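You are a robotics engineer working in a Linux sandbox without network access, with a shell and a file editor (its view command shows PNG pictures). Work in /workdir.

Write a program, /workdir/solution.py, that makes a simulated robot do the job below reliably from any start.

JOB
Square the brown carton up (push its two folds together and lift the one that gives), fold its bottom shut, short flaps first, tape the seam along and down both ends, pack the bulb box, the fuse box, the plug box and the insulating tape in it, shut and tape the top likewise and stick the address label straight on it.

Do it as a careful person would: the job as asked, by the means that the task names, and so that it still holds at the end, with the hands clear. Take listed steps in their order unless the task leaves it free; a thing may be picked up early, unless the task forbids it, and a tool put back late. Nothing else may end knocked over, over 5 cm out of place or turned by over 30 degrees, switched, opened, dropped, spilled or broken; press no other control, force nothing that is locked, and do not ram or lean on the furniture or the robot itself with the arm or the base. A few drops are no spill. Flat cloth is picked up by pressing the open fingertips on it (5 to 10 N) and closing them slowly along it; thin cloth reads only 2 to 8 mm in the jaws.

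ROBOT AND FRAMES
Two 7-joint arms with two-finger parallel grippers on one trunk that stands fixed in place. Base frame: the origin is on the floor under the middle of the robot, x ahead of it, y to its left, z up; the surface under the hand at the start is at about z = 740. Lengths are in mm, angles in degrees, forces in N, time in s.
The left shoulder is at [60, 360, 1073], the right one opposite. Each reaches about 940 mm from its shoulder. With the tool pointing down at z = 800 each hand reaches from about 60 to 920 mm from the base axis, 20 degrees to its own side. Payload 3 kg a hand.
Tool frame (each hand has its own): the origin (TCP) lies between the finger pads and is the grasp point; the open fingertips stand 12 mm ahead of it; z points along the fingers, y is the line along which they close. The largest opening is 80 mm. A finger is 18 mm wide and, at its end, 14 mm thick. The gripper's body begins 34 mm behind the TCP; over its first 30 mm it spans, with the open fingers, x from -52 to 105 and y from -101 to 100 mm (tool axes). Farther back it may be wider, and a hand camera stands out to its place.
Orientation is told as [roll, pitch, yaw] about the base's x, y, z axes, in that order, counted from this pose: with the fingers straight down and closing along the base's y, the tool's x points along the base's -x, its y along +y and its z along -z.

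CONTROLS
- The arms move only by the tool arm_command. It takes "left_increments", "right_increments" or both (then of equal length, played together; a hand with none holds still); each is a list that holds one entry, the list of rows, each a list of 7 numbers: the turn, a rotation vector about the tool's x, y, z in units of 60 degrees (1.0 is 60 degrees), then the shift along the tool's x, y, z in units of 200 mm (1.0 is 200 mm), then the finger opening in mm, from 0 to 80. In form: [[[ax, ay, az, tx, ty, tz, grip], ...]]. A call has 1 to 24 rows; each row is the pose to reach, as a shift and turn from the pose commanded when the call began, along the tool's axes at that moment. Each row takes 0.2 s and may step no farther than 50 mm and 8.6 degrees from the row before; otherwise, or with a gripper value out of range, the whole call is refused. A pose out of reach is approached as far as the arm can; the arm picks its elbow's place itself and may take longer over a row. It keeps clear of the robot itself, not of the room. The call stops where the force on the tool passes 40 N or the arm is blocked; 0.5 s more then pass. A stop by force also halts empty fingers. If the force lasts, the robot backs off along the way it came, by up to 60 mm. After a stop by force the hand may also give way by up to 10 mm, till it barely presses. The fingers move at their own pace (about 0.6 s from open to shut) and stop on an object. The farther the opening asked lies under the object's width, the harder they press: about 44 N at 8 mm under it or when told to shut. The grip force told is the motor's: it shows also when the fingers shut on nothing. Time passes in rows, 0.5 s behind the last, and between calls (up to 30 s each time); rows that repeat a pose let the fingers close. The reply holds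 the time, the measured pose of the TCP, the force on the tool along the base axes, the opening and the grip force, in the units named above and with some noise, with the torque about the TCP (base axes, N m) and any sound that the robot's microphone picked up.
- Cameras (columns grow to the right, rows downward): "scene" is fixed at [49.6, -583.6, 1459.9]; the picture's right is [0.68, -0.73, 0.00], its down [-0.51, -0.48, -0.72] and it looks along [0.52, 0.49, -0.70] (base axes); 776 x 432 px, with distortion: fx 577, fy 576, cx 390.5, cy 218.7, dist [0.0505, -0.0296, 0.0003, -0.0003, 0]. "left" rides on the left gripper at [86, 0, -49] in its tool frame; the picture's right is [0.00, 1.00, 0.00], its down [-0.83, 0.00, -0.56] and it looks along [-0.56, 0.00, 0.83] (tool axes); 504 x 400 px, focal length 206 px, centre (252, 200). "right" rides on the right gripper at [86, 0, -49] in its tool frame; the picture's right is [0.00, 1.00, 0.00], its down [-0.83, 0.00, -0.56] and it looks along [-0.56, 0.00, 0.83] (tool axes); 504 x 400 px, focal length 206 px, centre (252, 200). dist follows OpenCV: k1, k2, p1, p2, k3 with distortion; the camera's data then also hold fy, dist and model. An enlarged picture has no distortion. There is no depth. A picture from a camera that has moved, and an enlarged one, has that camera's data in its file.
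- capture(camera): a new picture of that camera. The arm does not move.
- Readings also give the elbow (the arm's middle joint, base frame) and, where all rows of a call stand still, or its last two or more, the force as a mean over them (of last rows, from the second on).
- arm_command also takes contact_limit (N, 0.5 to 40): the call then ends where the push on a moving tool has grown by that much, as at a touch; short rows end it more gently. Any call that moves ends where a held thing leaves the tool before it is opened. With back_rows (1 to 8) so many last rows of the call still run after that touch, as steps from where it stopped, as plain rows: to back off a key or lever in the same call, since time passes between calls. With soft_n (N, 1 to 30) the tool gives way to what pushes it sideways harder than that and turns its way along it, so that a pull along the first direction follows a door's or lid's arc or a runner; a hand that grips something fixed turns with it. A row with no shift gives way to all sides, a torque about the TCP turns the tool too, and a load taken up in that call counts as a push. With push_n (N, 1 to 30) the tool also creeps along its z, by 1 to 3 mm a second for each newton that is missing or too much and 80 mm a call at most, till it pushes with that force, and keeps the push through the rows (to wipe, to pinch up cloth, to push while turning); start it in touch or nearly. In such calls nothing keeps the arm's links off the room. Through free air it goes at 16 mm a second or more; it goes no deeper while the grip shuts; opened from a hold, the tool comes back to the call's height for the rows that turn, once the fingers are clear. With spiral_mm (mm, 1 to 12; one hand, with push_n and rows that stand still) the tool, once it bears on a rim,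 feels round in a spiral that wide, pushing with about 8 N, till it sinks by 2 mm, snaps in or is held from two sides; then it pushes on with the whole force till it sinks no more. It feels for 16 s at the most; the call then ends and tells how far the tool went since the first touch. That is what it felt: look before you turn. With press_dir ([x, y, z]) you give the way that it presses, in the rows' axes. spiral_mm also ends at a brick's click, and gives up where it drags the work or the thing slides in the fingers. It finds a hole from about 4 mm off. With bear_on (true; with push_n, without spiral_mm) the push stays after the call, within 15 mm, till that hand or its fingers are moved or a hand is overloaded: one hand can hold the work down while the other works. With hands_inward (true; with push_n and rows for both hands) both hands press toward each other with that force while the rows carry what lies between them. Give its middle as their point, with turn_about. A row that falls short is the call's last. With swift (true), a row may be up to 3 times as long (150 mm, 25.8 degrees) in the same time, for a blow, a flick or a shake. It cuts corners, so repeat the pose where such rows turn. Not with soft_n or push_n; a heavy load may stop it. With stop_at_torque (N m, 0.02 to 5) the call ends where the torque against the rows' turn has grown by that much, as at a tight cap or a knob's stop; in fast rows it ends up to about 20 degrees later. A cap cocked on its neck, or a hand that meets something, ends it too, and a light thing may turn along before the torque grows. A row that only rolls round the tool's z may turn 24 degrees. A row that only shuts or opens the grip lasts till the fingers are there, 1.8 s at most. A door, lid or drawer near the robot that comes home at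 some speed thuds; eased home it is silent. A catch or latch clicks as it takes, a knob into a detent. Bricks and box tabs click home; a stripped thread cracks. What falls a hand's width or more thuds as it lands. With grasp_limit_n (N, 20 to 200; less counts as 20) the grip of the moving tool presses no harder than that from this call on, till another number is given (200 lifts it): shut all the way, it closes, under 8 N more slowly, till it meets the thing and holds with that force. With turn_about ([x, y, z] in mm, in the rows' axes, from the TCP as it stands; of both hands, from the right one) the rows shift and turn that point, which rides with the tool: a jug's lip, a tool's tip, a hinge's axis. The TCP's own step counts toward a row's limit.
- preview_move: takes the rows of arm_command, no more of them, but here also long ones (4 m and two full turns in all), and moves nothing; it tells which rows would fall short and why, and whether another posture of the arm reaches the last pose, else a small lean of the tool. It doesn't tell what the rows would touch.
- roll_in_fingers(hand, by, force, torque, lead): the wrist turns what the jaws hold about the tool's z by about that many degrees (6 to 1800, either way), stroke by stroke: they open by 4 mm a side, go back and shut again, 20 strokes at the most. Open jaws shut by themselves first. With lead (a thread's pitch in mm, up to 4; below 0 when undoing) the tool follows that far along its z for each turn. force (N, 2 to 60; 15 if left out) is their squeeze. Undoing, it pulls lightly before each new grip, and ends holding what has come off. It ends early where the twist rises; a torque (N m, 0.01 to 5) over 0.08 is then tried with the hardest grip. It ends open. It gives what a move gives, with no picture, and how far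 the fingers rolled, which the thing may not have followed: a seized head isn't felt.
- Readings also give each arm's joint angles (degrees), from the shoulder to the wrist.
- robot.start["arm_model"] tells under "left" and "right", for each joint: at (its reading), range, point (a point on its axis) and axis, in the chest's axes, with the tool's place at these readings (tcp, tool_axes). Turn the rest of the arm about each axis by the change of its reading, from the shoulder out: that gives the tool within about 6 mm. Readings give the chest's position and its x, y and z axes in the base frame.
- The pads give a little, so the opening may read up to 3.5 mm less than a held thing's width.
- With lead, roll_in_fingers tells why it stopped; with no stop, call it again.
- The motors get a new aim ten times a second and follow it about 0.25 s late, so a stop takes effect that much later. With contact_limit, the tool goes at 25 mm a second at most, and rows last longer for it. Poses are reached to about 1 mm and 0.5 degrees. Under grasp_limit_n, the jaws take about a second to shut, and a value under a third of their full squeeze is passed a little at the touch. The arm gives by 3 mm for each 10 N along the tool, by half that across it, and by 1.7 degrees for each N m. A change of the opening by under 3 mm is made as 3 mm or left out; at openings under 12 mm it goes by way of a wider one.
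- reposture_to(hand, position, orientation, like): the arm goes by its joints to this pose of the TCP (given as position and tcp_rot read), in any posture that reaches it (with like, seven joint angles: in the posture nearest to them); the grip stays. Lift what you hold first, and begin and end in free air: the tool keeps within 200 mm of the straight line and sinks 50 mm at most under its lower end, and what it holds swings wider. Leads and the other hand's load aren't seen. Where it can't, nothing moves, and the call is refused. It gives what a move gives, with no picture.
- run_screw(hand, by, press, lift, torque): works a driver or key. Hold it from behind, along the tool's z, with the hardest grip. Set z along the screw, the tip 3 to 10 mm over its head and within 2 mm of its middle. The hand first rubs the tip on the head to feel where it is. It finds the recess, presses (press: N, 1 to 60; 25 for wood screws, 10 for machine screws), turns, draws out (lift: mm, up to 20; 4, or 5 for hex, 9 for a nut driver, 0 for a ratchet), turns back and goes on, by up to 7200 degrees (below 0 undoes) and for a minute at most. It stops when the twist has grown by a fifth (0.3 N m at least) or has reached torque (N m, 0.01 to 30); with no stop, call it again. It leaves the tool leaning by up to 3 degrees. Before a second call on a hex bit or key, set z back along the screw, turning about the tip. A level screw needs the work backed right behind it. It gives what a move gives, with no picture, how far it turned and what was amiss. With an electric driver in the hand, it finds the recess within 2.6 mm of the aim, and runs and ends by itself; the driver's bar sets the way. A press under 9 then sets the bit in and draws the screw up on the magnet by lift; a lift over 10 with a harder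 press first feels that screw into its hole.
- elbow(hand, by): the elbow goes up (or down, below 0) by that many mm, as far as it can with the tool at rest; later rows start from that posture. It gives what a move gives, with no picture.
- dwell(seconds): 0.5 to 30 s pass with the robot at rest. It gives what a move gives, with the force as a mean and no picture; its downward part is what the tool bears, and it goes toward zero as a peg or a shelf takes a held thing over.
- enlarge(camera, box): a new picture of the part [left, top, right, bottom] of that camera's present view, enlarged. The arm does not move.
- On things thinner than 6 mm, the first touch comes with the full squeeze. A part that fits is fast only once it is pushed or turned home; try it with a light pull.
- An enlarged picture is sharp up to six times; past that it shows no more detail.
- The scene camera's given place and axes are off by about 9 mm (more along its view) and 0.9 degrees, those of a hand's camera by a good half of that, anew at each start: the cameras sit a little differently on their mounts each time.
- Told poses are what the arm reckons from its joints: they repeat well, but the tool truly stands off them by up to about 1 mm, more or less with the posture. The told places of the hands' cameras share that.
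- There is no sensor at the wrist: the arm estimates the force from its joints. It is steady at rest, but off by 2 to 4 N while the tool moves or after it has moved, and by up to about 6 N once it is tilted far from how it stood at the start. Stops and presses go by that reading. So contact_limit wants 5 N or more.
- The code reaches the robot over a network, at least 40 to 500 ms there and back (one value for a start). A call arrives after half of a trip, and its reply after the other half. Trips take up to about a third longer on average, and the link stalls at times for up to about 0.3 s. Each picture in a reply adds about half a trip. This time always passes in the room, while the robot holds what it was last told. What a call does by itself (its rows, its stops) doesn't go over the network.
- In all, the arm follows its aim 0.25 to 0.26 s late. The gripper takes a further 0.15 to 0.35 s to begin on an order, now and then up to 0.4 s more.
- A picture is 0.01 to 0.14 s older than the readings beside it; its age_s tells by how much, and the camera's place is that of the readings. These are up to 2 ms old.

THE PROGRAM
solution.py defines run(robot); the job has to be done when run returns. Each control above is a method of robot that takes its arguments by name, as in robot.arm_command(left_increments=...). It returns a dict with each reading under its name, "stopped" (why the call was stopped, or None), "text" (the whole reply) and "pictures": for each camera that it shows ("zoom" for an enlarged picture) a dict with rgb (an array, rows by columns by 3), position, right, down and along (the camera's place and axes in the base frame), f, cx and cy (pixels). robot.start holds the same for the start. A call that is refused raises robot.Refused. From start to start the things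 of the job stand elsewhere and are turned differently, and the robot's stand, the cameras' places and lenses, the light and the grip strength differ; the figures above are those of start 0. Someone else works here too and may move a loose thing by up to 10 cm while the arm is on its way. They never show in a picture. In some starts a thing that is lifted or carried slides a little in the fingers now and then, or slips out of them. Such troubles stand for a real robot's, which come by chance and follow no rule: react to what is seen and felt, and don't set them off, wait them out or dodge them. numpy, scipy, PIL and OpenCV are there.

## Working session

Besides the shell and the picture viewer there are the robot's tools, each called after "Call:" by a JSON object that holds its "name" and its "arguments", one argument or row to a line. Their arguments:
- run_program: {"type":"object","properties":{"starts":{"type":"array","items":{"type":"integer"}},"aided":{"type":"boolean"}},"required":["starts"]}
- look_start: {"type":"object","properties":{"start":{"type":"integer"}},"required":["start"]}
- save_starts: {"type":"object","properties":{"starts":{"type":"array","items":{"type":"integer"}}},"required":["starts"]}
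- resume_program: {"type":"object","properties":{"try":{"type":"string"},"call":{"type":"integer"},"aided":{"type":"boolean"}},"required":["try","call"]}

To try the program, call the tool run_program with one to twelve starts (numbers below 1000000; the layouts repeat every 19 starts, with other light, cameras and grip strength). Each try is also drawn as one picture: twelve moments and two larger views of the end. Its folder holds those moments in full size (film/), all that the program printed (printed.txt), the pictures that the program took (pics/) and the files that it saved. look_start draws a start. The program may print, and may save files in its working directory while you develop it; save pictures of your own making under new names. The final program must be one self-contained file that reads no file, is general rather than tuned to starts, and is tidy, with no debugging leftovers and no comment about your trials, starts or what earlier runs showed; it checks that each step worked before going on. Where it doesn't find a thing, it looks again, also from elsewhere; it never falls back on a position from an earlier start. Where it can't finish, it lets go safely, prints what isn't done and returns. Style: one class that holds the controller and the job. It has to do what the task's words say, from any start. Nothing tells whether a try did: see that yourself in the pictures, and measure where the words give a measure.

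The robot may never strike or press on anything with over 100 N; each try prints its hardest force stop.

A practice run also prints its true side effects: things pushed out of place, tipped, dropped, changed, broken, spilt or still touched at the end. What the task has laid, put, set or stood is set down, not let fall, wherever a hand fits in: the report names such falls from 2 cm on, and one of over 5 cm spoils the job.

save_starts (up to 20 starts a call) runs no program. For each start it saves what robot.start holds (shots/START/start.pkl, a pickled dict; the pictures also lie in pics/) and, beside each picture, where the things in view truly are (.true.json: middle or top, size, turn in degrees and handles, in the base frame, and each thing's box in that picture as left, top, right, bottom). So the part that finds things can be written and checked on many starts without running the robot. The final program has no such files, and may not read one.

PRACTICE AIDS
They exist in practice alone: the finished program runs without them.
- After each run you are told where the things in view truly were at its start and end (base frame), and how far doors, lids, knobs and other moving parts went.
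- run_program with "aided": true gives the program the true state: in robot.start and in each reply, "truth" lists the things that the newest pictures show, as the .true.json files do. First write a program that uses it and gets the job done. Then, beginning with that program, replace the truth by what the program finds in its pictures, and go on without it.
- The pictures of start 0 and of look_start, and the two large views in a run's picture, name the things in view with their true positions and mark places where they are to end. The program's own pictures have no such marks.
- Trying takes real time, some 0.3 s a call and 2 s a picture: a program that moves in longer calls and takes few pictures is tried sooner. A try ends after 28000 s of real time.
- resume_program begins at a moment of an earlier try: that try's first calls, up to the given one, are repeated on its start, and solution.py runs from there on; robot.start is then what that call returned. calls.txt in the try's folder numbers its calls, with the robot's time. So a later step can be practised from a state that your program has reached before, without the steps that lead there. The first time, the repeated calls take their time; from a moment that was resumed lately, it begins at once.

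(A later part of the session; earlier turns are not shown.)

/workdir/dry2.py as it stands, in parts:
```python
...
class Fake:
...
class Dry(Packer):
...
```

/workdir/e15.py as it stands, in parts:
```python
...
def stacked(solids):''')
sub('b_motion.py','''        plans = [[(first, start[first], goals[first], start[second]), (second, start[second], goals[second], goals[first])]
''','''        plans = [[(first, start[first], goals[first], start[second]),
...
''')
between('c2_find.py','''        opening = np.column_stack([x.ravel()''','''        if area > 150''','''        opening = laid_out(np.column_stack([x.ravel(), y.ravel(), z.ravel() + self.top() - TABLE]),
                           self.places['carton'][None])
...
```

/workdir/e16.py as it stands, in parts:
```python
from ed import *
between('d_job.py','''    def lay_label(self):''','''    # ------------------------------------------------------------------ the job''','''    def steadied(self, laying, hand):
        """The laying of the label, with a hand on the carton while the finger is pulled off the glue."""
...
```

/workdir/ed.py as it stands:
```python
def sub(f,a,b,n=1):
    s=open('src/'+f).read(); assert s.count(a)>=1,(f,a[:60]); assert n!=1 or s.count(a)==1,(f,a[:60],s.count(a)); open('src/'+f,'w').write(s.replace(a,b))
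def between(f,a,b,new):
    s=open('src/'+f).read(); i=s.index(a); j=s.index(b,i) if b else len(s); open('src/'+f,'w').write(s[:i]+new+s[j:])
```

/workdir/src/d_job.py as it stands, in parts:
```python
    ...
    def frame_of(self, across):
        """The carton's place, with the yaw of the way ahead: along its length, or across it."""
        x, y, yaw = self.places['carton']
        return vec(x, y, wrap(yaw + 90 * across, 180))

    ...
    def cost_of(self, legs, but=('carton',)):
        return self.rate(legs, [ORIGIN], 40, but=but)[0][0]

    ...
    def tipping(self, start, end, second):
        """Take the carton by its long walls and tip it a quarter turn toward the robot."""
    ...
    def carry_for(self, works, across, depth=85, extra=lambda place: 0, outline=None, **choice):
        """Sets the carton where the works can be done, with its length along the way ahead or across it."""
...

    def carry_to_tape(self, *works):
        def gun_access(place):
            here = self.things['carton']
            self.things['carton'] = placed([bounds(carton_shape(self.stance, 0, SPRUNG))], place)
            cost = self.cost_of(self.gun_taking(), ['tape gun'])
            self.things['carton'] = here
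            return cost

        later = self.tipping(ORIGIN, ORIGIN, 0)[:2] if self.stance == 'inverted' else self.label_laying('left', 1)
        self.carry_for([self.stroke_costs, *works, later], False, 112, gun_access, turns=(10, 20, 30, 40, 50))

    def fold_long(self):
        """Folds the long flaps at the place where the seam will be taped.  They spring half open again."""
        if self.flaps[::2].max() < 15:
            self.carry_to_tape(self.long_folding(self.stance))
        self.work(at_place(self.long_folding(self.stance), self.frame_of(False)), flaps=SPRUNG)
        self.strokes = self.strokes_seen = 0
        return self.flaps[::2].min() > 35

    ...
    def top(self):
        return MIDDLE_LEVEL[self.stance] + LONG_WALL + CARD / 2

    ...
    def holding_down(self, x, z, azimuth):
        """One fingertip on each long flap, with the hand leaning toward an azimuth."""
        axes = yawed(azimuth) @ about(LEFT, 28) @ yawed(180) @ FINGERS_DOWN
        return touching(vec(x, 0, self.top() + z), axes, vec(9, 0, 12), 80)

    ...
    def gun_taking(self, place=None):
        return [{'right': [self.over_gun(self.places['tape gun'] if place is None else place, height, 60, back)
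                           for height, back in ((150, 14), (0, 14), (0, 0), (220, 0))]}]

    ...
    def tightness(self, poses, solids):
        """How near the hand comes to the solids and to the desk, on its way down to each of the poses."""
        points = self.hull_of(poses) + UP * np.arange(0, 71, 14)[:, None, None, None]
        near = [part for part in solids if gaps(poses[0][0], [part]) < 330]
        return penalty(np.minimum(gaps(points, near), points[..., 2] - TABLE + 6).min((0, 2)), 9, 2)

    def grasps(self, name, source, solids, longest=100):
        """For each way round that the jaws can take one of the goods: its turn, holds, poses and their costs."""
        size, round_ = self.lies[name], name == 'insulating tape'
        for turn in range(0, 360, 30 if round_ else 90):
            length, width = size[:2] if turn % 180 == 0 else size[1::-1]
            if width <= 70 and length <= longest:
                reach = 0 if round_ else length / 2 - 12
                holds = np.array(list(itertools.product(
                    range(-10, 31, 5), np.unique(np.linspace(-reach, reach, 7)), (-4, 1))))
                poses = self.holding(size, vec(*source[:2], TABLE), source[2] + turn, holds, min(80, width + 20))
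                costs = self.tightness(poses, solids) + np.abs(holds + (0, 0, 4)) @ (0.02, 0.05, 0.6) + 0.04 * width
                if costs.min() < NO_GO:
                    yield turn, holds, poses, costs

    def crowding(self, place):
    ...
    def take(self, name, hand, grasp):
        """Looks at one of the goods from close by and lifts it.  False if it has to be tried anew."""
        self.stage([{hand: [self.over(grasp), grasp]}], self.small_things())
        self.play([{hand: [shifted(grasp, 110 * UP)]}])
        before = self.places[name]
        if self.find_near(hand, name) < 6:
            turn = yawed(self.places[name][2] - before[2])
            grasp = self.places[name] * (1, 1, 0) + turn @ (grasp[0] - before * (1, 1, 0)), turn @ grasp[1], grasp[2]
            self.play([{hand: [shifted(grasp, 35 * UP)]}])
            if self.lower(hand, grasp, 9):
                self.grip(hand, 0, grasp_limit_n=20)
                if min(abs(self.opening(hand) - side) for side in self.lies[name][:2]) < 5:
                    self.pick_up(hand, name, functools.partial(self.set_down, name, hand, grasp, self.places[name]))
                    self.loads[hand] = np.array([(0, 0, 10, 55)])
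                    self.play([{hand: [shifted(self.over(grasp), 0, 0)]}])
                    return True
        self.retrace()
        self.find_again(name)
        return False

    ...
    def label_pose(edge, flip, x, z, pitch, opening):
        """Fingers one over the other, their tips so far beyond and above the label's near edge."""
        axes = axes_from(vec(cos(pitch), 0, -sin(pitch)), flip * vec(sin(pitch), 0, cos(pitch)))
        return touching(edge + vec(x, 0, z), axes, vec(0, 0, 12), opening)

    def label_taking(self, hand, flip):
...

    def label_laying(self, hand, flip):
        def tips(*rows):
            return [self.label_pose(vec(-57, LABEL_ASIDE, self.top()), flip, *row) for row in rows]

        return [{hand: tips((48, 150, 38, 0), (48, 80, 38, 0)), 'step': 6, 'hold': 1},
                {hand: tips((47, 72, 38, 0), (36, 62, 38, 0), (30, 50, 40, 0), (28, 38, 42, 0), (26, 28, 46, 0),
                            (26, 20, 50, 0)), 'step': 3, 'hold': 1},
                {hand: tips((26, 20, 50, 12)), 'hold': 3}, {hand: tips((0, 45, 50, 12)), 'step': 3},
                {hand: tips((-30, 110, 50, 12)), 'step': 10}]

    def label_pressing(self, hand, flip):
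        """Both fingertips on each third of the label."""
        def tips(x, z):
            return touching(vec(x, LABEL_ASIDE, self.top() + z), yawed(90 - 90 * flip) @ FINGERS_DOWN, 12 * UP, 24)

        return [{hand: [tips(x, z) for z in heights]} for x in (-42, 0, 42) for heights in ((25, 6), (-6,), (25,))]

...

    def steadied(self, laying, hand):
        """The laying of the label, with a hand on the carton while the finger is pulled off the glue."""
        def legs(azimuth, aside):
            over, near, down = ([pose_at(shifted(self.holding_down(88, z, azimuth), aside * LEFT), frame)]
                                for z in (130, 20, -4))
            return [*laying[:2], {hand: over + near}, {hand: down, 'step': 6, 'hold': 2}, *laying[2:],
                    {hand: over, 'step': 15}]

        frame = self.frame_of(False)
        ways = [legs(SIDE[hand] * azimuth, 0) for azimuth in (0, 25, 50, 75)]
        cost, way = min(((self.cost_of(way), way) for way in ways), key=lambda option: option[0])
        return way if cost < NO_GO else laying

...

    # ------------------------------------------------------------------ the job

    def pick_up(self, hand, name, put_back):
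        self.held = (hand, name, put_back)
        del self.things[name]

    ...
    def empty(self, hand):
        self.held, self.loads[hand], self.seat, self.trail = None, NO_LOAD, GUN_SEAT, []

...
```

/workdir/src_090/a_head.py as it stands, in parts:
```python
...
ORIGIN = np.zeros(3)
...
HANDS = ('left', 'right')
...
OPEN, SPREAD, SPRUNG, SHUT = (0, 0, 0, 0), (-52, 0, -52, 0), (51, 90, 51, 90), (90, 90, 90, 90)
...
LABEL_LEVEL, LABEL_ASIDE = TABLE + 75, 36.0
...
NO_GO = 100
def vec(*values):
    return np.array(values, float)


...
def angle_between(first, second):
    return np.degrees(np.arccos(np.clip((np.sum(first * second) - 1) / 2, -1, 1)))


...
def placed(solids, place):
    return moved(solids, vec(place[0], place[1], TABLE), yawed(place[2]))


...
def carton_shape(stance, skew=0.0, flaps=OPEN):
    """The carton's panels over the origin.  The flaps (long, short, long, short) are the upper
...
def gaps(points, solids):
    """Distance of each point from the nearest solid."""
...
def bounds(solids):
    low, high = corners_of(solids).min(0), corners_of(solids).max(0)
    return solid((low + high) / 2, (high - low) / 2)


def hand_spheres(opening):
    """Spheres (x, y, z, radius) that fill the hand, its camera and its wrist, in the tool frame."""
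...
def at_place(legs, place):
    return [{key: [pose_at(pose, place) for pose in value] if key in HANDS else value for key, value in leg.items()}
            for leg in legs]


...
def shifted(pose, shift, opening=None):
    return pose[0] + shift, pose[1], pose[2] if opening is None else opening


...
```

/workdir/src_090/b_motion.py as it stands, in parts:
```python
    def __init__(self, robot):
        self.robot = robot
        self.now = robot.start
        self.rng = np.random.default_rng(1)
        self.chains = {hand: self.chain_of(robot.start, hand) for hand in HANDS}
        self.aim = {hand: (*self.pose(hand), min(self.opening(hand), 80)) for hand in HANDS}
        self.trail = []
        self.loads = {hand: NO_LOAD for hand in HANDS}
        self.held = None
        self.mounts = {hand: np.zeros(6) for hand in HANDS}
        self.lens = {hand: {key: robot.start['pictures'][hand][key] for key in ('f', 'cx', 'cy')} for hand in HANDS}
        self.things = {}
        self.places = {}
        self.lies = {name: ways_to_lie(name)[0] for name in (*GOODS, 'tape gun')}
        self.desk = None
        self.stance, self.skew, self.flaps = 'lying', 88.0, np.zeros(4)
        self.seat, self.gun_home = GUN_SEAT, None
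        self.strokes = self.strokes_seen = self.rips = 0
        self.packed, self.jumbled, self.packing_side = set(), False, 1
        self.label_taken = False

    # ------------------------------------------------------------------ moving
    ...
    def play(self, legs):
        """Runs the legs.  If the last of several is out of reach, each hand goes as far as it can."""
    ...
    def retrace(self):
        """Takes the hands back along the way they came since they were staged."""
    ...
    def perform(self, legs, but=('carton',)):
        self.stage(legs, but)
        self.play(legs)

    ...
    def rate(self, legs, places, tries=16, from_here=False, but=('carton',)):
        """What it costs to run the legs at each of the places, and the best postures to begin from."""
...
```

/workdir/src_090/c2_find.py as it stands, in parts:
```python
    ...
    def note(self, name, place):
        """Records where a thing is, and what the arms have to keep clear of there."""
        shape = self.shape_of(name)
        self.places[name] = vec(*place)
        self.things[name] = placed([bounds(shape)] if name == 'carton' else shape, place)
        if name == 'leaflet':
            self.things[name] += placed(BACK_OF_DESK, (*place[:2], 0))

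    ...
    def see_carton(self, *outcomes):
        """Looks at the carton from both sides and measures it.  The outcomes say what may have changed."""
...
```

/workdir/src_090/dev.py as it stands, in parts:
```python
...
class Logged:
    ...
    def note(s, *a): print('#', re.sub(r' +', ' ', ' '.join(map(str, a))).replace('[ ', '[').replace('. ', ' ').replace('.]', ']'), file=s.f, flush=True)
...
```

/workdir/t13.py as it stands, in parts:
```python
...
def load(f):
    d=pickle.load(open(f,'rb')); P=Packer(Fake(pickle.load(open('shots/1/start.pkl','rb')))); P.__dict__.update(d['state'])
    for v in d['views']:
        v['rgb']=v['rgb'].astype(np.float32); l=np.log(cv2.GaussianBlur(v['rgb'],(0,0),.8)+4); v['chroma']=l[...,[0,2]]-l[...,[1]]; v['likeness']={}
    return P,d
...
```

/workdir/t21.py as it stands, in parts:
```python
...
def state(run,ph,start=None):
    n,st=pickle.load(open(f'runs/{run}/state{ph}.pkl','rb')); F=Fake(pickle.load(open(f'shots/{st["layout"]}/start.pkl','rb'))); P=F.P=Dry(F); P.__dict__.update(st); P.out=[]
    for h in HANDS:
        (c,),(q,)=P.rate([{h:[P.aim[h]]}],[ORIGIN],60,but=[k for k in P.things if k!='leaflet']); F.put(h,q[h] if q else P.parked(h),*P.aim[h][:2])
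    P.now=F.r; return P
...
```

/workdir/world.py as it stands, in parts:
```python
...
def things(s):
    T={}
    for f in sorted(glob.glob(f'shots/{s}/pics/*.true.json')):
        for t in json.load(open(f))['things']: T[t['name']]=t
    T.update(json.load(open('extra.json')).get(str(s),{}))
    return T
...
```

View /workdir/v/a.png

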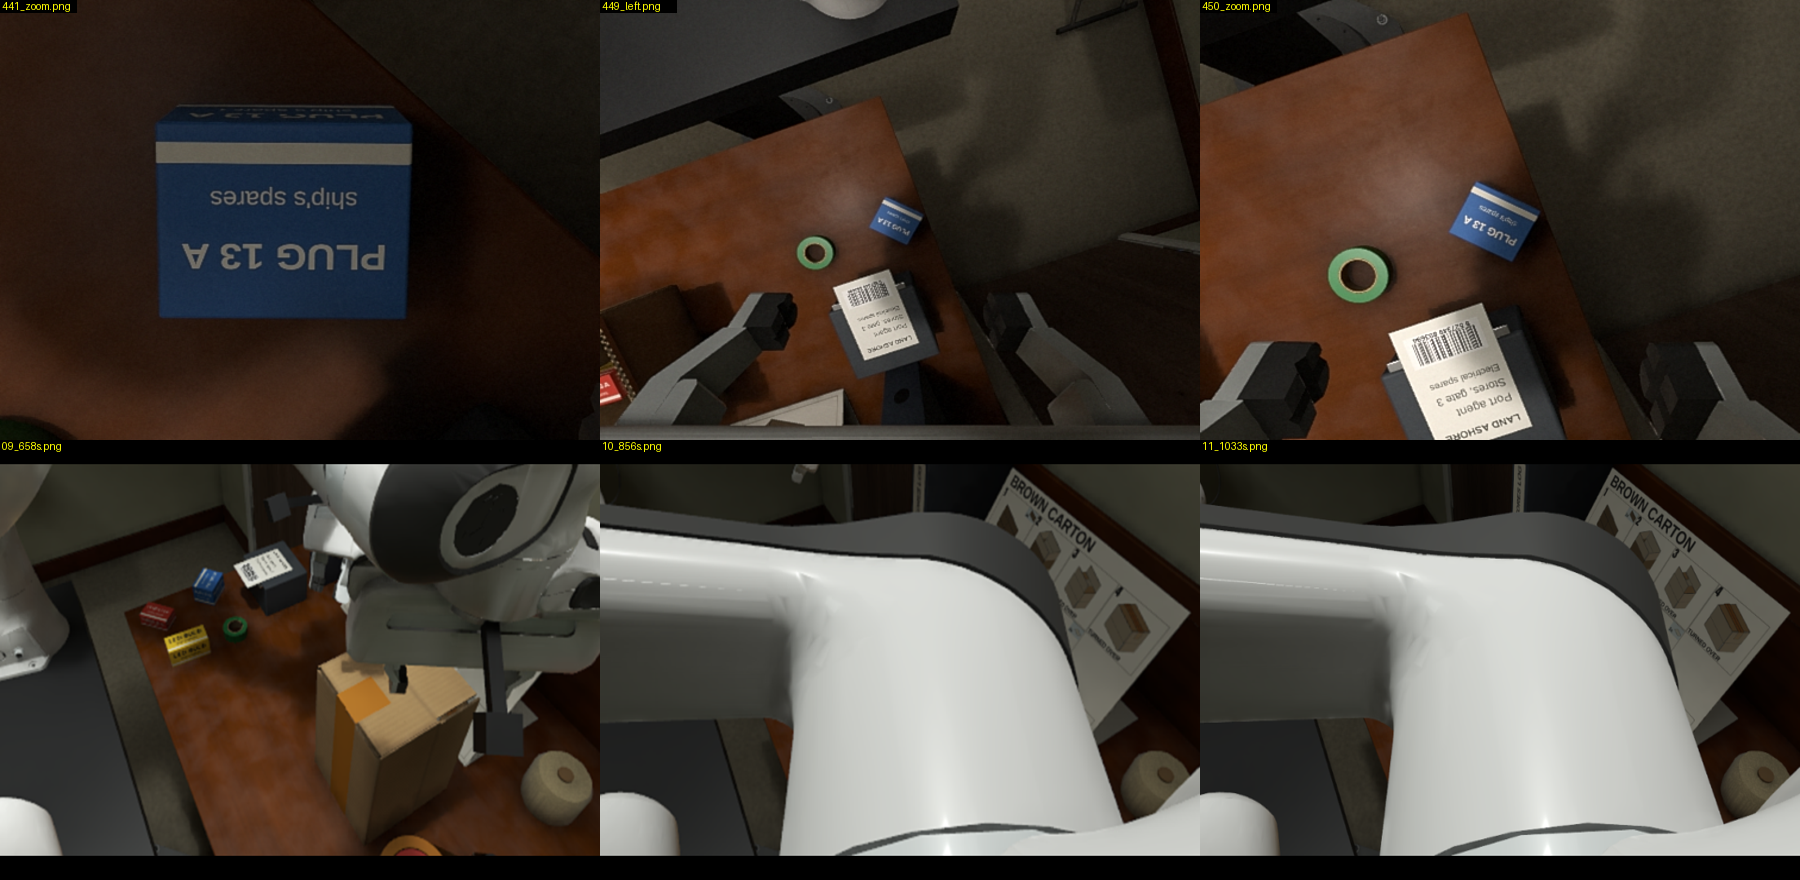

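```bash
cd /workdir && cat t32.py; cat dr.sh; cat dry2.py; ls dry | head -30; ls dry | wc -l; cat src/dev.py; cat mk.py; nproc; free -g
```

```text
from t21 import *
import glob
P=state('077_start13',16); f=P.frame_of(False); print(P.places['label'],P.places['leaflet'])
for hand,flip in itertools.product(HANDS,(1,-1)): print(hand,flip,why(P,at_place(P.label_taking(hand,flip),P.places['label']),['label']),'|',why(P,at_place(P.label_laying(hand,flip),f)))
for d in ['090_start40','090_start44','090_start53']:
    P=state(d,18); f=P.frame_of(False); lay=at_place(P.label_laying('left',1),f); P.loads['left']=np.array([(0,-30,45,55)])
    for x,y in ((88,0),(88,-55),(40,-55),(-10,-55)):
        o=[]
        for az in (-25,-50,-75,-100):
            over,near,down=([pose_at(shifted(P.holding_down(x,z,az),y*LEFT,20),f)] for z in (130,20,-4))
            o.append(P.cost_of([*lay[:2],{'right':over+near},{'right':down},*lay[2:],{'right':over}]))
        print(d,x,y,np.round(o))
#!/bin/bash
# dr.sh 'list' : dry run on two cpus
python3 dry2.py "list($1)[::2]" > d0.txt 2>&1 & python3 dry2.py "list($1)[1::2]" > d1.txt 2>&1; wait; cat d0.txt d1.txt | grep -v -i -e gimbal -e as_euler | sort -n -s -k1,1 | cut -c1-${2:-330}
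"""kinematic dry run of the real program on true layouts: python3 dry2.py 'starts' [v]"""
import sys,time,json,pickle,traceback,os
os.environ['OMP_NUM_THREADS']=os.environ['OPENBLAS_NUM_THREADS']='1'
exec(''.join(open('src/'+f+'.py').read() for f in('a_head','b_motion','c_vision','c2_find','d_job')))
np.set_printoptions(linewidth=200,suppress=True,precision=0)
X=json.load(open('truth19.json')); VERB='v' in sys.argv
LEAF={3:(897,-205,-90),4:(897,-200,-88),10:(947,-255,-90),13:(985,-205,-88)}
def true_places(s):
    T=X[str(s)]; t=T['brown carton']; c=vec(*t['centre'])+75*heading(t['yaw']); o={'carton':vec(c[0],c[1],t['yaw'])}
    for n in GOODS: o[n]=vec(*T[n]['centre'][:2],T[n]['yaw'])
    t=T['red tape gun']; c=vec(*t['centre'])-55*heading(t['yaw'])-18*heading(t['yaw']+90); o['tape gun']=vec(c[0],c[1],t['yaw'])
    t=T['address label']; o['label']=vec(*t['centre'][:2],t['yaw']+90)
    x,y,a=LEAF[s] if s in LEAF else (*T['carton leaflet']['centre'][:2],T['carton leaflet']['yaw'])
    c=vec(x,y,0)-96*heading(a+90); o['leaflet']=vec(c[0],c[1],a+90)
    return o,T.get('box file',{'centre':[1013]})['centre'][0]-813+254
class Fake:
    class Refused(Exception): pass
    def __init__(s,st): s.start=st; s.r=dict(st,text='',stopped=None); s.n=0; s.t=0; s.bad=[]
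    def put(s,h,q,p,R):
        s.r=dict(s.r); s.r.update({h+'_joint angles':list(q),h+'_position':list(p),h+'_tcp_rot':list(roll_pitch_yaw(R@FINGERS_DOWN))})
    def arm_command(s,**k):
        s.n+=1; P=s.P
        for h in HANDS:
            if h+'_increments' not in k: continue
            rows=k[h+'_increments'][0]; p0,R0,_=P.aim[h]; q=vec(*s.r[h+'_joint angles'])[None]; lo,hi=P.chains[h]['range']; m=99; e=0; pp,RR=p0,R0
            for a in rows:
                a=vec(*a); p=p0+R0@a[3:6]*200; R=R0@Rotation.from_rotvec(np.radians(a[:3]*60)).as_matrix()
                assert np.linalg.norm(p-pp)<50 and angle_between(R,RR)<8.6; pp,RR=p,R
                for _ in range(3): q,off=P.toward(h,q,p[None],R[None])
                m=min(m,np.minimum(q-lo,hi-q).min()); e=max(e,off[0])
            s.put(h,q[0],p,R); s.r[h+'_gripper_width']=max(a[6],s.held.get(h,0)) 
            if m<2 or e>5: s.bad.append((s.n,h[0],round(m),round(e),'/'.join(f.name for f in traceback.extract_stack() if f.filename=='<string>' and f.name not in('move','play','perform','lower','work'))[-30:],p.round().tolist()))
        s.t+=len(rows)*.2+.8; return s.r
    held={}
    def reposture_to(s,hand,position,orientation,like):
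        s.n+=1; s.t+=1.6; s.put(hand,like,position,Rotation.from_euler('xyz',orientation,degrees=True).as_matrix()@FINGERS_DOWN); return s.r
    def dwell(s,seconds): s.n+=1; s.t+=seconds; return s.r
class Dry(Packer):
    def look(s,*a): return None
    def find_things(s,views):
        for n,p in s.true.items(): s.note(n,p)
        return []
    def calibrate(s,*a): pass
    def desk_edge(s,v): return s.edge
    def find_near(s,*a): return 0
    def find_inside(s,v,n): s.packed.add(n); return True
    def measure_carton(s,v,r,t,**g): return 1,g
    def holds(s,h): return True
    def feel(s,h,p,f): s.play([{h:[p[5]]}]); return 5
    def fit(s,v,b,st,*a): return s.seat,np.ones(3)*99,np.ones(3)*99
    def sample(s,*a): raise StopIteration
    def project(s,*a): return None
    def tape_seen(s,e):
        try: Packer.tape_seen(s,e)
        except (TypeError,StopIteration): return True,3
    def locate(s,v,sh,f,*a): return (1,f+yawed(f[2])@vec(0,36,0)) if getattr(s,'laid',0) else (0,None)
    def lay_label(s): Packer.lay_label(s); s.laid=1
    def take_gun(s):
        s.robot.held={'right':22}; Packer.take_gun(s)
    def return_gun(s): Packer.return_gun(s); s.robot.held={}
    def press_tail(s,pose_of,hs): s.play([{'right':[pose_of(h,12) for h in hs]}]); return 12
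    def move(s,**k):
        r=Packer.move(s,**k); s.rips+=k.get('step')==5; return r
    def station(s,*a,**k):
        p=Packer.station(s,*a,**k); s.out.append(f"{p}"); return p
    def next_transfer(s,n):
        w,i=Packer.next_transfer(s,n); s.out.append(f"{w[1][0]}{w[0]:.0f}"+('' if i else f'>{w[4]}') if w else 'NOWAY'); return w,i
    def take(s,n,h,g):
        s.robot.held={h:s.lies[n][1]}; r=Packer.take(s,n,h,g); return r
    def set_down(s,*a): Packer.set_down(s,*a); s.robot.held={}
    def dragging(s,a,b): s.out.append(f'drag{b-a}'); return Packer.dragging(s,a,b)
    def rate(s,legs,places,tries=16,from_here=False,but=('carton',)):
        r=Packer.rate(s,legs,places,tries,from_here,but)
        if from_here and r[0][0]>15: s.out.append(f"!{sys._getframe(2).f_code.co_name}/{sys._getframe(3).f_code.co_name}{r[0][0]:.0f}")
        return r
def dry(s):
    F=Fake(pickle.load(open(f'shots/{s}/start.pkl','rb'))); P=F.P=Dry(F); P.true,P.edge=true_places(s); P.out=[]; t=time.time()
    first=int(os.environ.get('FIRST',0))
    if first: st,F.r=pickle.load(open(f'dry/{s}_{first}.pkl','rb')); P.__dict__.update(st); P.now=F.r
    for i,(name,step) in list(enumerate(P.steps()))[first:int(os.environ.get('LAST',99))+1]:
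        pickle.dump(({k:v for k,v in P.__dict__.items() if k not in('robot','out','now')},{k:v for k,v in F.r.items() if k!='pictures'}),open(f'dry/{s}_{i}.pkl','wb'))
        t1=time.time(); P.out.append(f'|{i}')
        try: step() or P.out.append('NOTOK')
        except RuntimeError as e:
            P.out.append('FAIL '+str(e)+' @'+'/'.join(f.name for f in traceback.extract_tb(e.__traceback__)[1:])); break
        if VERB: P.out.append('(%.0fs)'%(time.time()-t1))
    print(s,' '.join(P.out).replace('. ',' ').replace('.]',']').replace('  ',' ').replace('  ',' '),f'calls {F.n} t{F.t:.0f} cpu{time.time()-t:.0f}',F.bad[:5],flush=True); return P
if __name__=='__main__':
    for s in eval(sys.argv[1]): dry(s)
0_0.pkl
0_1.pkl
0_10.pkl
0_11.pkl
0_12.pkl
0_13.pkl
0_14.pkl
0_15.pkl
0_16.pkl
0_17.pkl
0_18.pkl
0_19.pkl
0_2.pkl
0_20.pkl
0_3.pkl
0_4.pkl
0_5.pkl
0_6.pkl
0_7.pkl
0_8.pkl
0_9.pkl
10_0.pkl
10_1.pkl
10_10.pkl
10_11.pkl
10_12.pkl
10_13.pkl
10_14.pkl
10_15.pkl
10_16.pkl
399


# ======================= development only =======================
import os, pickle, base64, time, traceback, re
np.set_printoptions(linewidth=250, suppress=True, precision=1)
class Logged:
    def __init__(s, robot):
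        s._r = robot; s.start = robot.start; s.Refused = robot.Refused; s.f = open('log.txt', 'w'); s.n = CFG.get('call', 0); s.truth = {}
        s._t(robot.start)
    def _t(s, r):
        t = r.get('truth')
        if t:
            for x in (t['things'] if isinstance(t, dict) else t): s.truth[x['name'].replace('brown carton ', '')] = dict(x, n=s.n)
    def note(s, *a): print('#', re.sub(r' +', ' ', ' '.join(map(str, a))).replace('[ ', '[').replace('. ', ' ').replace('.]', ']'), file=s.f, flush=True)
    def __getattr__(s, name):
        fn = getattr(s._r, name)
        def call(**kw):
            s.n += 1
            try: r = fn(**kw)
            except Exception as e:
                print(s.n, name, 'EXC', e, file=s.f, flush=True); raise
            s._t(r)
            hs = [h for h in HANDS if h + '_increments' in kw or kw.get('hand') == h] or (HANDS if name == 'dwell' else [])
            o = {k: v for k, v in kw.items() if 'incr' not in k and k not in ('position', 'orientation', 'like', 'hand', 'box')}
            line = f"{s.n} {name[:7]} t{r.get('time') or 0:.0f} {o or ''} {'STOP ' + r['stopped'] if r.get('stopped') else ''}"
            I = lambda v: [int(round(x)) for x in v]
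            for h in hs: line += f" |{h[0]} {I(r[h+'_position'])} {I(r[h+'_tcp_rot'])} F{I(r[h+'_force'])} T{r[h+'_torque']} w{r[h+'_gripper_width']} g{r[h+'_grip_force']:.0f} q{I(r[h+'_joint angles'])}".replace(', ', ' ')
            extra = [l for l in r['text'].split('\n') if l and not l.startswith(('time', 'left_', 'right_', 'chest', 'left joints', 'right joints', 'truth', 'stops so far'))]
            if extra and name not in ('capture', 'enlarge'): line += ' >>' + ' / '.join(extra)[:300]
            print(line, file=s.f, flush=True)
            return r
        return call
STATE = ('aim', 'loads', 'mounts', 'things', 'places', 'desk', 'stance', 'skew', 'flaps', 'lens', 'chains', 'layout', 'lies', 'packed')
class Dev(Packer):
    def __init__(s, robot):
        s.L = Logged(robot); s.log = s.L.note; s.saved = []
        if 'state' in CFG:
            st = pickle.loads(base64.b64decode(CFG['state'])); s.chain_of = lambda start, h: st['chains'][h]
            s.L.start = dict(CFG['start'], pictures=st['lens'])
            Packer.__init__(s, s.L); s.__dict__.update(st); s.packed = set(s.packed)
        else:
            Packer.__init__(s, s.L); s.layout = None
    def true_place(s, name):
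        t = s.L.truth.get({'tape gun': 'red tape gun', 'label': 'address label', 'leaflet': 'carton leaflet', 'carton': 'brown carton'}.get(name, name))
        if not t: return None
        c, yaw = vec(*t['centre']), t['yaw']
        if name == 'tape gun': c = c - 55 * heading(yaw) - 18 * cos(t.get('tilt', 0)) * heading(yaw + 90)
        if name == 'label': yaw += 90
        if name == 'leaflet': yaw += 90; c = c - 96 * heading(yaw)
        if name == 'carton':
            b = s.L.truth.get('back wall')
            if not b or b['n'] != t['n']: return None
            c = (c + b['centre']) / 2
        return vec(c[0], c[1], yaw)
    def error(s, name):
        t = s.true_place(name)
        if t is None: return vec(0, 0, 0)
        e = s.places[name] - t; e[2] = wrap(e[2], 180) * (name != 'insulating tape'); return e
    def angles_now(s):
        T = {k: v for k, v in s.L.truth.items() if v['n'] >= s.L.n - 1 and 'now' in v}
        side = 'bottom' if s.stance == 'inverted' else 'top'
        g = lambda k: '%.0f' % T[k]['now'] if k in T else '-'
        c = s.L.truth.get('brown carton', {})
        return 'W' + '/'.join(g(k + ' wall') for k in ('left', 'back', 'right')) + ' F' + '/'.join(g(f'{k} {side} flap') for k in ('front', 'right', 'back', 'left')) + f" z{c.get('centre', [0] * 3)[2]} tilt{c.get('tilt')}"
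    def peek(s, tag='', camera='right'):
        s.L.capture(camera=camera); s.log('peek', tag, s.angles_now())
    def look(s, hand, *a, **k):
        v = Packer.look(s, hand, *a, **k); v['n'] = s.L.n; return v
    def keep(s, tag, views, **extra):
        pickle.dump(dict(extra, views=[{k: (x.astype(np.uint8) if k == 'rgb' else x) for k, x in v.items() if k not in ('chroma', 'likeness')} for v in views],
                         state={k: getattr(s, k) for k in STATE}, truth=s.L.truth), open(f'v{s.L.n:03d}_{tag}.pkl', 'wb'))
    def survey(s):
        Packer.survey(s)
        t = s.L.truth.get('red tape gun')
        if t: s.layout = min(GUNS, key=lambda k: np.abs(vec(*GUNS[k]) - t['centre'][:2]).sum())
        s.log('survey layout', s.layout, 'desk', s.desk, *[f'{n}{s.error(n)}' for n in s.places if np.abs(s.error(n)).max() > 2.5])
        return True
    def measure_carton(s, views, *a, **g):
        s.keep('carton', views, args=a, guess=g); r = Packer.measure_carton(s, views, *a, **g); s.q.append('%s%.2f' % (g['stance'][:2], r[0])); return r
    def see_carton(s, *o):
        s.q = []; before = (o[0] if o else {}).get('place', s.places['carton'])
        try: Packer.see_carton(s, *o)
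        finally: s.log('carton', s.stance, s.places['carton'], 'moved', s.places['carton'] - before, 'err', s.error('carton'), 'skew %.1f' % s.skew, s.flaps.round(), *s.q, s.angles_now())
    def locate(s, views, *a, **k):
        r = Packer.locate(s, views, *a, **k); s.quality = r[0]; s.best_q = max(r[0], getattr(s, 'best_q', 0) * (views is getattr(s, 'last_views', None))); s.last_views = views; return r
    def find_near(s, hand, name, *a, **k):
        r = Packer.find_near(s, hand, name, *a, **k); s.log('near', name, '%.1f' % r, s.places[name], 'err', s.error(name), 'q%.2f' % s.quality)
        s.keep('near', s.last_views, name=name)
        return r
    def find_again(s, name):
        s.log('again', name)
        try: Packer.find_again(s, name)
        finally: s.keep('again', getattr(s, 'last_views', []), name=name); s.log('again', name, s.places[name], s.lies.get(name), 'tilt', s.L.truth.get('red tape gun' if name == 'tape gun' else name, {}).get('tilt'), 'q%.2f' % getattr(s, 'best_q', 0), 'err', s.error(name), 'packed' * (name in s.packed))
    def find_inside(s, views, name):
        s.keep('inside', views, name=name); r = Packer.find_inside(s, views, name); t = s.L.truth.get(name)
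        s.log('inside', name, r, (vec(*t['centre']) - s.places['carton'] * (1, 1, 0)) @ yawed(s.places['carton'][2]) if t else '', t and t['n'] == s.L.n); return r
    def keeping(s, tag, fn, *a, **extra):
        look = s.look
        def keep(*b):
            v = look(*b); s.keep(tag, [v], **extra); return v
        s.look = keep
        try: return fn(s, *a)
        finally: del s.look
    def see_gun(s):
        r = s.keeping('gun', Packer.see_gun, pose=s.pose('right'), seat=s.seat)
        t = s.L.truth.get('red tape gun'); p, a = s.pose('right'); tr = None
        if t and t['n'] == s.L.n:
            c, h = (vec(*t['centre']) - p) @ a, (vec(*t['handles'][0]) - p) @ a
            piv = np.degrees(np.arctan2(c[2] - h[2], h[0] - c[0])); o = c - about(LEFT, piv) @ vec(-55, 18, 0); tr = vec(o[0], o[2], piv)
        s.log('gun', r, s.seat, 'true', tr, 'g%.0f' % s.now['right_grip_force']); return r
    def tape_seen(s, end):
        r = s.keeping('tape', Packer.tape_seen, end, end=end); s.log('tape', end, r[0], r[1]); return r
    def label_seen(s):
        r = s.keeping('label', Packer.label_seen); t = s.true_place('label'); f = s.frame_of(False)
        s.log('label', r, 'true', None if t is None else (t - f) @ yawed(f[2]), s.L.truth.get('address label', {}).get('centre')); return r
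    def press_tail(s, *a):
        n = s.rips; r = Packer.press_tail(s, *a); s.log('tail pry', r, 'rips', s.rips - n, 'w', s.opening('right')); return r
    def feel(s, hand, *a):
        r = Packer.feel(s, hand, *a); s.log('felt', r, 'w', s.opening(hand)); return r
    def station(s, *a, **k):
        p = Packer.station(s, *a, **k); s.log('station', p); return p
    def right_gun(s): s.log('RIGHT', s.lies['tape gun']); Packer.right_gun(s)
    def retrace(s): s.log('RETRACE'); Packer.retrace(s)
    def let_go(s):
        s.log('LETGO', s.held and s.held[:2])
        try: Packer.let_go(s)
        except Exception as e: s.log('FAIL', repr(e)[:150], '/'.join(f'{f.name}:{f.lineno}' for f in traceback.extract_tb(e.__traceback__)[1:])); raise
    def steps(s):
        def wrapped(i, name, step):
            def go():
                if not os.path.exists(f'state{i}.pkl'):
                    pickle.dump((s.L.n, {k: v for k, v in s.__dict__.items() if k not in ('robot', 'L', 'log', 'now', 'saved', 'chain_of', 'last_views', 'trail') and not callable(v)}), open(f'state{i}.pkl', 'wb'))
                s.log('PHASE', i, name)
                try: r = step()
                except Exception as e:
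                    s.log('FAIL', repr(e)[:150], '/'.join(f'{f.name}:{f.lineno}' for f in traceback.extract_tb(e.__traceback__)[1:])); raise
                if not r: s.log('NOT OK')
                return r
            return name, go
        a, b = CFG.get('first', 0), CFG.get('last', 99)
        return [wrapped(i, *x) if i <= b else wrapped(i, x[0], lambda: True) for i, x in enumerate(Packer.steps(s)) if a <= i <= b + 1]
def run(robot):
    if 'many' in CFG:
        r = CFG['start'] = dict(robot.start, **robot.dwell(seconds=0.5))
        CFG.update(min(CFG['many'], key=lambda c: np.abs(np.r_[r['left_position'], r['right_position']] - c['key']).sum())); CFG['call'] += 1
    try: globals().get('Exp', Dev)(robot).run()
    except Exception as e: print('CRASH', repr(e)[:200], '/'.join(f'{f.name}:{f.lineno}' for f in traceback.extract_tb(e.__traceback__)[-3:]))
"""mk.py [final] [last=N] [n=PHASES] [from=RUNDIR:PHASE,...] [exp=file]"""
import sys,json,pickle,base64,glob
A=dict(a.split('=') if '=' in a else (a,1) for a in sys.argv[1:])
src=''.join(open('src/'+f+'.py').read() for f in('a_head','b_motion','c_vision','c2_find','d_job'))
if 'final' not in A:
    C={}
    if 'last' in A: C['last']=int(A['last'])
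    if 'from' in A:
        C['many']=[]
        for x in A['from'].split(','):
            r,p=x.split(':'); d=sorted(glob.glob(f'runs/{r}*'),key=len)[0]; n,st=pickle.load(open(f'{d}/state{p}.pkl','rb'))
            p=int(p)+(int(p)>5 and r<'078'); st['lies']['tape gun']={1:0,-1:180}.get(st['lies']['tape gun'],st['lies']['tape gun'])
            c=dict(first=int(p),call=n,state=base64.b64encode(pickle.dumps(st)).decode(),key=[float(v) for h in('left','right') for v in st['aim'][h][0]])
            if 'n' in A: c['last']=int(p)+int(A['n'])-1
            C['many'].append(c); print(d.split('/')[1],'call',n)
    X=json.load(open('truth19.json'))
    src+=f"\nCFG={C!r}\nGUNS={ {int(k):v['red tape gun']['centre'][:2] for k,v in X.items()}!r}\n"+open('src/dev.py').read()
    if 'exp' in A: src+=open(A['exp']).read()
compile(src,'solution.py','exec'); open('solution.py','w').write(src)
2
               total        used        free      shared  buff/cache   available
Mem:               3           0           3           0           0           3
Swap:              0           0           0
```

```bash
cd /workdir && cat > t33.py <<'E'
from t21 import *
def dstate(s,ph):
    F=Fake(pickle.load(open(f'shots/{s}/start.pkl','rb'))); P=F.P=Dry(F); st,r=pickle.load(open(f'dry/{s}_{ph}.pkl','rb')); P.__dict__.update(st); F.r=dict(F.r,**r); P.now=F.r; P.out=[]; return P
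if __name__=='__main__':
  for s in range(19):
    P=dstate(s,18); f=P.frame_of(False); o=[]
    for hand,flip in itertools.product(HANDS,(1,-1)):
        t=P.rate(P.label_taking(hand,flip),[P.places['label']],60,but=['label'])[0][0]
        lay=at_place(P.label_laying(hand,flip),f); st=P.steadied(lay,HANDS[hand=='left'])
        o.append('%s%+d %3.0f/%3.0f/%3.0f'%(hand[0],flip,t,P.cost_of(lay),P.cost_of(st) if st is not lay else 999))
    print(s,f.round(),P.places['label'].round(),' | '.join(o),flush=True)
E
time python3 t33.py 2>&1 | grep -v -i gimbal; python3 - <<'E'
from t21 import *
P=state('077_start13',16); f=P.frame_of(False)
legs=at_place(P.label_taking('left',1),P.places['label'])
for name,sol in P.things.items():
    for i,part in enumerate(sol):
        m=min((gaps(p+hand_spheres(o)[:,:3]@a.T,[part])-hand_spheres(o)[:,3]).min() for l in legs for p,a,o in l['left'])
        if m<60: print(name,i,round(m),part[0],part[2])
print(P.places)
E
```

```text
0 [ 556. -165.   30.] [592. 142. -11.] l+1   5/  3/999 | l-1   6/  3/999 | r+1   3/  6/999 | r-1   2/ 11/999
1 [ 526. -231.   30.] [608.  75.   0.] l+1   2/  4/999 | l-1   2/  5/999 | r+1   2/  8/ 14 | r-1   2/ 18/ 23
2 [ 571. -138.   30.] [608. 143.   2.] l+1   2/  2/999 | l-1   2/  3/999 | r+1   3/  5/ 10 | r-1   2/ 12/ 16
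3 [ 561. -181.   30.] [658. 125.   0.] l+1   2/  3/999 | l-1   2/  4/999 | r+1   3/  6/ 11 | r-1   2/ 10/ 15
4 [ 561. -179.   30.] [665. 130.   3.] l+1   2/  3/999 | l-1   2/  4/999 | r+1   3/  6/ 11 | r-1   3/ 10/ 15
5 [ 531. -225.   30.] [676.  57.  -2.] l+1   2/  4/999 | l-1   2/  5/999 | r+1   3/  9/ 15 | r-1   2/ 16/ 21
6 [ 491. -186.   40.] [544. 194.  10.] l+1   3/  4/999 | l-1   3/  4/999 | r+1   3/  5/  7 | r-1   2/ 14/ 16
7 [ 416. -181.   50.] [574. 203.   7.] l+1   2/  4/999 | l-1   3/  5/999 | r+1   3/300/999 | r-1   2/124/999
8 [ 561. -156.   30.] [661.  60.  10.] l+1   1/  2/999 | l-1 112/  3/999 | r+1   3/  6/ 11 | r-1 112/  7/ 14
9 [ 521. -225.   30.] [571. 205.   4.] l+1   3/  4/999 | l-1   3/  5/999 | r+1   3/ 10/ 15 | r-1   3/ 13/ 18
10 [ 551. -183.   30.] [708.  75.   0.] l+1   2/  3/999 | l-1   3/  4/999 | r+1   3/  7/ 12 | r-1   3/ 11/ 15
11 [ 511. -251.   30.] [614.  72.   5.] l+1   2/  5/999 | l-1   2/  6/999 | r+1   2/  6/ 12 | r-1   2/161/999
12 [ 551. -200.   30.] [575.  74.  11.] l+1   1/  3/999 | l-1   2/  4/999 | r+1   2/  7/999 | r-1   2/ 11/999
13 [ 586. -112.   30.] [738.  99.   8.] l+1   4/  2/999 | l-1 113/  3/999 | r+1   7/  6/ 11 | r-1 113/ 10/ 16
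14 [ 506. -105.   40.] [558. 225.   0.] l+1   4/  2/999 | l-1   4/  2/999 | r+1   4/  6/  9 | r-1   3/  9/ 12
15 [ 506. -253.   30.] [575.  -6. -21.] l+1   2/  5/999 | l-1   3/  6/999 | r+1   2/  6/ 12 | r-1   1/169/999
16 [ 526. -231.   30.] [608.  75.   0.] l+1   2/  4/999 | l-1   2/  5/999 | r+1   2/  8/ 14 | r-1   2/ 18/ 23
17 [ 536. -205.   30.] [558. 125.   0.] l+1   2/  3/999 | l-1   2/  4/999 | r+1   2/ 10/ 18 | r-1   2/  9/ 17
18 [ 536. -203.   30.] [573. 119.   6.] l+1   2/  3/999 | l-1   2/  4/999 | r+1   2/ 10/ 17 | r-1   2/  9/ 16
carton 0 -1 [ 575.1 -103.9  816. ] [115.4  78.5  76. ]
label 0 -8 [735.6  97.9 815. ] [57.  38.   0.2]
label 1 12 [761.3 101.7 777. ] [59. 60. 37.]
{'leaflet': array([ 897.2, -204.6,   -3.2]), 'tape gun': array([ 604. , -522. ,   13.8]), 'carton': array([ 575.1, -103.9,   29.8]), 'label': array([735.6,  97.9,   8.3]), 'bulb box': array([ 587.8, -211.8,  -90.5]), 'fuse box': array([ 587.7, -214.8, -180.5]), 'plug box': array([ 588.5, -137.8, -360.5]), 'insulating tape': array([ 588.4, -140.8, -240.5])}
real	0m15.180s
user	0m14.363s
sys	0m0.156s
```

```bash
cd /workdir && python3 - <<'E'
from ed import *
# label kept clear of as a whole
sub('c2_find.py',"placed([bounds(shape)] if name == 'carton' else shape, place)","placed([bounds(shape)] if name in ('carton', 'label') else shape, place)")
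# failed grasps are shunned
sub('b_motion.py',"        self.label_taken = False\n","        self.missed, self.label_taken = [], False\n")
sub('d_job.py',"""                costs = self.tightness(poses, solids) + np.abs(holds + (0, 0, 4)) @ (0.02, 0.05, 0.6) + 0.04 * width
""","""                costs = self.tightness(poses, solids) + np.abs(holds + (0, 0, 4)) @ (0.02, 0.05, 0.6) + 0.04 * width
                for missed in self.missed:
                    costs += [25 * np.exp(-angle_between(axes, missed) / 25) for _, axes, _ in poses]
""")
sub('d_job.py',"""                    self.play([{hand: [shifted(self.over(grasp), 0, 0)]}])
                    return True
        self.retrace()
""","""                    self.play([{hand: [shifted(self.over(grasp), 0, 0)]}])
                    return True
            self.missed.append(grasp[1])
        self.retrace()
""")
sub('d_job.py',"""        self.held = (hand, name, put_back)
""","""        self.held, self.missed = (hand, name, put_back), []
""")
between('d_job.py',"    def carry_to_tape(self, *works):","    def fold_long(self):",'''    def access(self, place, flaps, legs, name):
        """What legs on another thing cost while the carton stands at a place."""
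        here = self.things['carton']
        self.things['carton'] = placed([bounds(carton_shape(self.stance, 0, flaps))], place)
        cost = self.cost_of(legs, [name])
        self.things['carton'] = here
        return cost

    def carry_to_tape(self, *works):
        def crowding(place):
            cost = self.access(place, SPRUNG, self.gun_taking(), 'tape gun')
            return cost + (min(self.label_access(place), 20) if self.stance == 'upright' else 0)

        later = self.tipping(ORIGIN, ORIGIN, 0)[:2] if self.stance == 'inverted' else self.laying_costs
        self.carry_for([self.stroke_costs, *works, later], False, 112, crowding, turns=(10, 20, 30, 40, 50))

''')
between('d_job.py',"    def label_laying(self, hand, flip):","    def label_pressing(",'''    def label_laying(self, hand, flip, azimuth=None):
        """With an azimuth, the left hand holds the carton from there while the finger is pulled off the glue."""
        def tips(*rows):
            return [self.label_pose(vec(-57, LABEL_ASIDE, self.top()), flip, *row) for row in rows]

        legs = [{hand: tips((48, 150, 38, 0), (48, 80, 38, 0)), 'step': 6, 'hold': 1},
                {hand: tips((47, 72, 38, 0), (36, 62, 38, 0), (30, 50, 40, 0), (28, 38, 42, 0), (26, 28, 46, 0),
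                            (26, 20, 50, 0)), 'step': 3, 'hold': 1},
                {hand: tips((26, 20, 50, 12)), 'hold': 3}, {hand: tips((0, 45, 50, 12)), 'step': 3},
                {hand: tips((-30, 110, 50, 12)), 'step': 10}]
        if azimuth is None:
            return legs
        over, near, down = (self.holding_down(88, z, azimuth) for z in (90, 20, -4))
        aside = shifted(over, vec(0, 90, 30))
        return [*legs[:2], {'left': [aside, over, near]}, {'left': [down], 'step': 6, 'hold': 2}, *legs[2:],
                {'left': [over], 'step': 15}]

    def laying_costs(self, places, tries=20):
        """How well the label can be laid at each of the places, best with the carton held."""
        return np.minimum(self.rate(self.label_laying('right', 1, 40), places, tries)[0] / 2,
                          self.rate(self.label_laying('left', 1), places, tries)[0] + 20)

    def label_access(self, place):
        return self.access(place, SHUT, at_place(self.label_taking('right', 1), self.places['label']), 'label')

''')
between('d_job.py',"    def steadied(self, laying, hand):","    # ------------------------------------------------------------------ the job",'''    def label_ways(self):
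        """Ways to bring the label on the carton where that stands: cost, hand, flip, the legs to take and to lay it."""
        for hand, flip in itertools.product(HANDS, (1, -1)):
            taking = at_place(self.label_taking(hand, flip), self.places['label'])
            cost = self.cost_of(taking, ['label'])
            for azimuth in (None, 20, 40, 60) if hand == 'right' else (None,):
                laying = at_place(self.label_laying(hand, flip, azimuth), self.frame_of(False))
                yield cost + self.cost_of(laying) + 40 * (azimuth is None), hand, flip, taking, laying

    def lay_label(self):
        """Peels the label off its feeder by its near edge and lays it on the carton, the far edge first."""
        def lay():
            self.perform(laying)
            self.empty(hand)

        if min(way[0] for way in self.label_ways()) >= NO_GO:
            self.carry_for([self.laying_costs], False, 100, self.label_access)
        _, hand, flip, taking, laying = min(self.label_ways(), key=lambda way: way[0])
        self.perform(taking, ('label', 'carton'))
        self.label_taken = True
        self.held, self.loads[hand] = (hand, 'label', lay), np.array([(0, -flip * 30, 45, 55)])
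        lay()
        self.see_carton()

''')
E
cat x10.py; python3 mk.py from=090_start53:18,090_start48:18,090_start50:18 n=1 exp=x10.py
```

```text
class Exp(Dev):
    def lay_label(s):
        hand, flip = min(itertools.product(HANDS, (1, -1)), key=lambda way: (
            s.rate(s.label_taking(*way), [s.places['label']], 60, but=['label'])[0][0]
            + min(s.rate(s.label_laying(*way), [s.frame_of(False)], 60)[0][0], 60)))
        laying = s.doable(s.label_laying(hand, flip), False); f = s.frame_of(False); other = HANDS[hand == 'left']
        def tell(tag):
            s.L.enlarge(camera=other, box=[150, 120, 354, 280]); t = s.L.truth.get('address label'); p, a = s.pose(hand)
            s.log(tag, s.L.n - t['n'], 'tip', (p + 12 * a[:, 2] - f * (1, 1, 0) - s.top() * UP) @ yawed(f[2]), 'label', (vec(*t['centre']) - f * (1, 1, 0)) @ yawed(f[2]), 'yaw', '%.1f' % (t['yaw'] + 90 - f[2]), 'tilt', t.get('tilt'), 'carton', s.error('carton'), 'F', vec(*s.now[hand + '_force']) @ yawed(f[2]))
        legs = at_place(s.label_taking(hand, flip), s.places['label']); s.perform(legs, ('label', 'carton'))
        s.label_taken = True; s.loads[hand] = np.array([(0, -flip * 30, 45, 55)])
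        s.stage(laying)
        s.face(f * (1, 1, 0) + 860 * UP, (240, 300), f[2] + vec(90, 110, 130) * SIDE[hand], (20, 30, 45), [other], **{hand: [s.aim[hand]]})
        s.stage([dict(leg, **{other: [s.aim[other]]}) for leg in laying]); tell('staged')
        for leg in laying[:3]: s.play([leg]); tell('lay')
        for leg in laying[3:]:
            rows = rows_between(s.aim, {hand: leg[hand]}, leg['step'], 7)[hand]
            for i in range(0, len(rows), 3): s.play([{hand: rows[i:i + 3], 'step': leg['step'] + 0.1}]); tell('off')
        s.empty(hand)
090_start53 call 586
090_start48 call 555
090_start50 call 561
```

```bash
cd /workdir && python3 - <<'E'
from ed import *
sub('dev.py',"s.packed = set(s.packed)\n","s.packed = set(s.packed)\n            if 'label' in s.things: s.note('label', s.places['label'])\n")
E
python3 mk.py from=090_start53:18,090_start48:18,090_start50:18,090_start52:12
```

```text
090_start53 call 586
090_start48 call 555
090_start50 call 561
090_start52 call 370
```

Call:
{"name": "resume_program", "arguments": {
  "try": "090_start53",
  "call": 586,
  "aided": true
}}

```text
start 53: the program ran to its end; ended at 1354 s after 80 calls; force stops 0; side effects: none; picture: runs/092_start53/film.png
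truly, at the start (base frame, mm): bulb box middle [330.0, 7.0, 760.0], turned -36.0 degrees; brown carton inside top [383.0, -186.0, 818.0], turned -83.0 degrees; fuse box middle [395.0, 105.0, 752.0], turned -99.0 degrees; plug box middle [560.0, 116.0, 760.0], turned -168.0 degrees; insulating tape middle [430.0, 17.0, 749.0], turned 88.0 degrees; address label middle [575.0, -6.0, 815.0], turned -111.0 degrees; box file middle [813.0, 65.0, 890.0], turned -88.0 degrees; brown carton back wall middle [445.0, -329.0, 751.0], turned to 178.0 degrees (shut 90.0, open 0.0); brown carton back top flap middle [533.0, -319.0, 751.0], turned to 0.0 degrees (shut 90.0, open 0.0); brown carton right wall middle [449.0, -364.0, 744.0], turned to 2.0 degrees (shut 90.0, open 0.0); brown carton back bottom flap middle [356.0, -340.0, 751.0], turned to 0.0 degrees (shut 90.0, open 0.0); brown carton right top flap middle [533.0, -354.0, 744.0], turned to -0.0 degrees (shut 90.0, open 0.0); brown carton right bottom flap middle [364.0, -374.0, 744.0], turned to -0.0 degrees (shut 90.0, open 0.0); brown carton left wall middle [423.0, -145.0, 748.0], turned to 2.0 degrees (shut 90.0, open 0.0); brown carton front top flap middle [515.0, -170.0, 742.0], turned to 0.0 degrees (shut 90.0, open 0.0); brown carton front bottom flap middle [339.0, -191.0, 742.0], turned to 0.0 degrees (shut 90.0, open 0.0)
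truly, at the end (base frame, mm): brown carton middle [561.0, -324.0, 792.0], turned -150.0 degrees; address label middle [506.0, -226.0, 845.0], turned -60.0 degrees; brown carton right top flap middle [456.0, -294.0, 839.0], turned to 90.0 degrees (shut 90.0, open 0.0); red tape gun middle [524.0, -573.0, 769.0], turned 10.0 degrees; brown carton right wall middle [423.0, -314.0, 792.0], turned to 87.7 degrees (shut 90.0, open 0.0); brown carton front top flap middle [542.0, -290.0, 843.0], turned to 90.2 degrees (shut 90.0, open 0.0)
truly, parts that move: brown carton back wall turns from 90 (shut) to 0 (open) degrees: 178 at the start, 92.3 to 178 on the way, 92.3 at the end; brown carton back top flap turns from 90 (shut) to 0 (open) degrees: 0 at the start, 0 to 90.2 on the way, 90.2 at the end; brown carton right wall turns from 90 (shut) to 0 (open) degrees: 2 at the start, 2 to 87.7 on the way, 87.7 at the end; brown carton back bottom flap turns from 90 (shut) to 0 (open) degrees: 0 at the start, 0 to 0 on the way, 0 at the end; brown carton right top flap turns from 90 (shut) to 0 (open) degrees: -0 at the start, -0 to 90 on the way, 90 at the end; brown carton right bottom flap turns from 90 (shut) to 0 (open) degrees: -0 at the start, -0 to 89.7 on the way, 89.7 at the end; brown carton left wall turns from 90 (shut) to 0 (open) degrees: 2 at the start, 2 to 87.7 on the way, 87.7 at the end; brown carton front top flap turns from 90 (shut) to 0 (open) degrees: 0 at the start, 0 to 90.3 on the way, 90.2 at the end
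```

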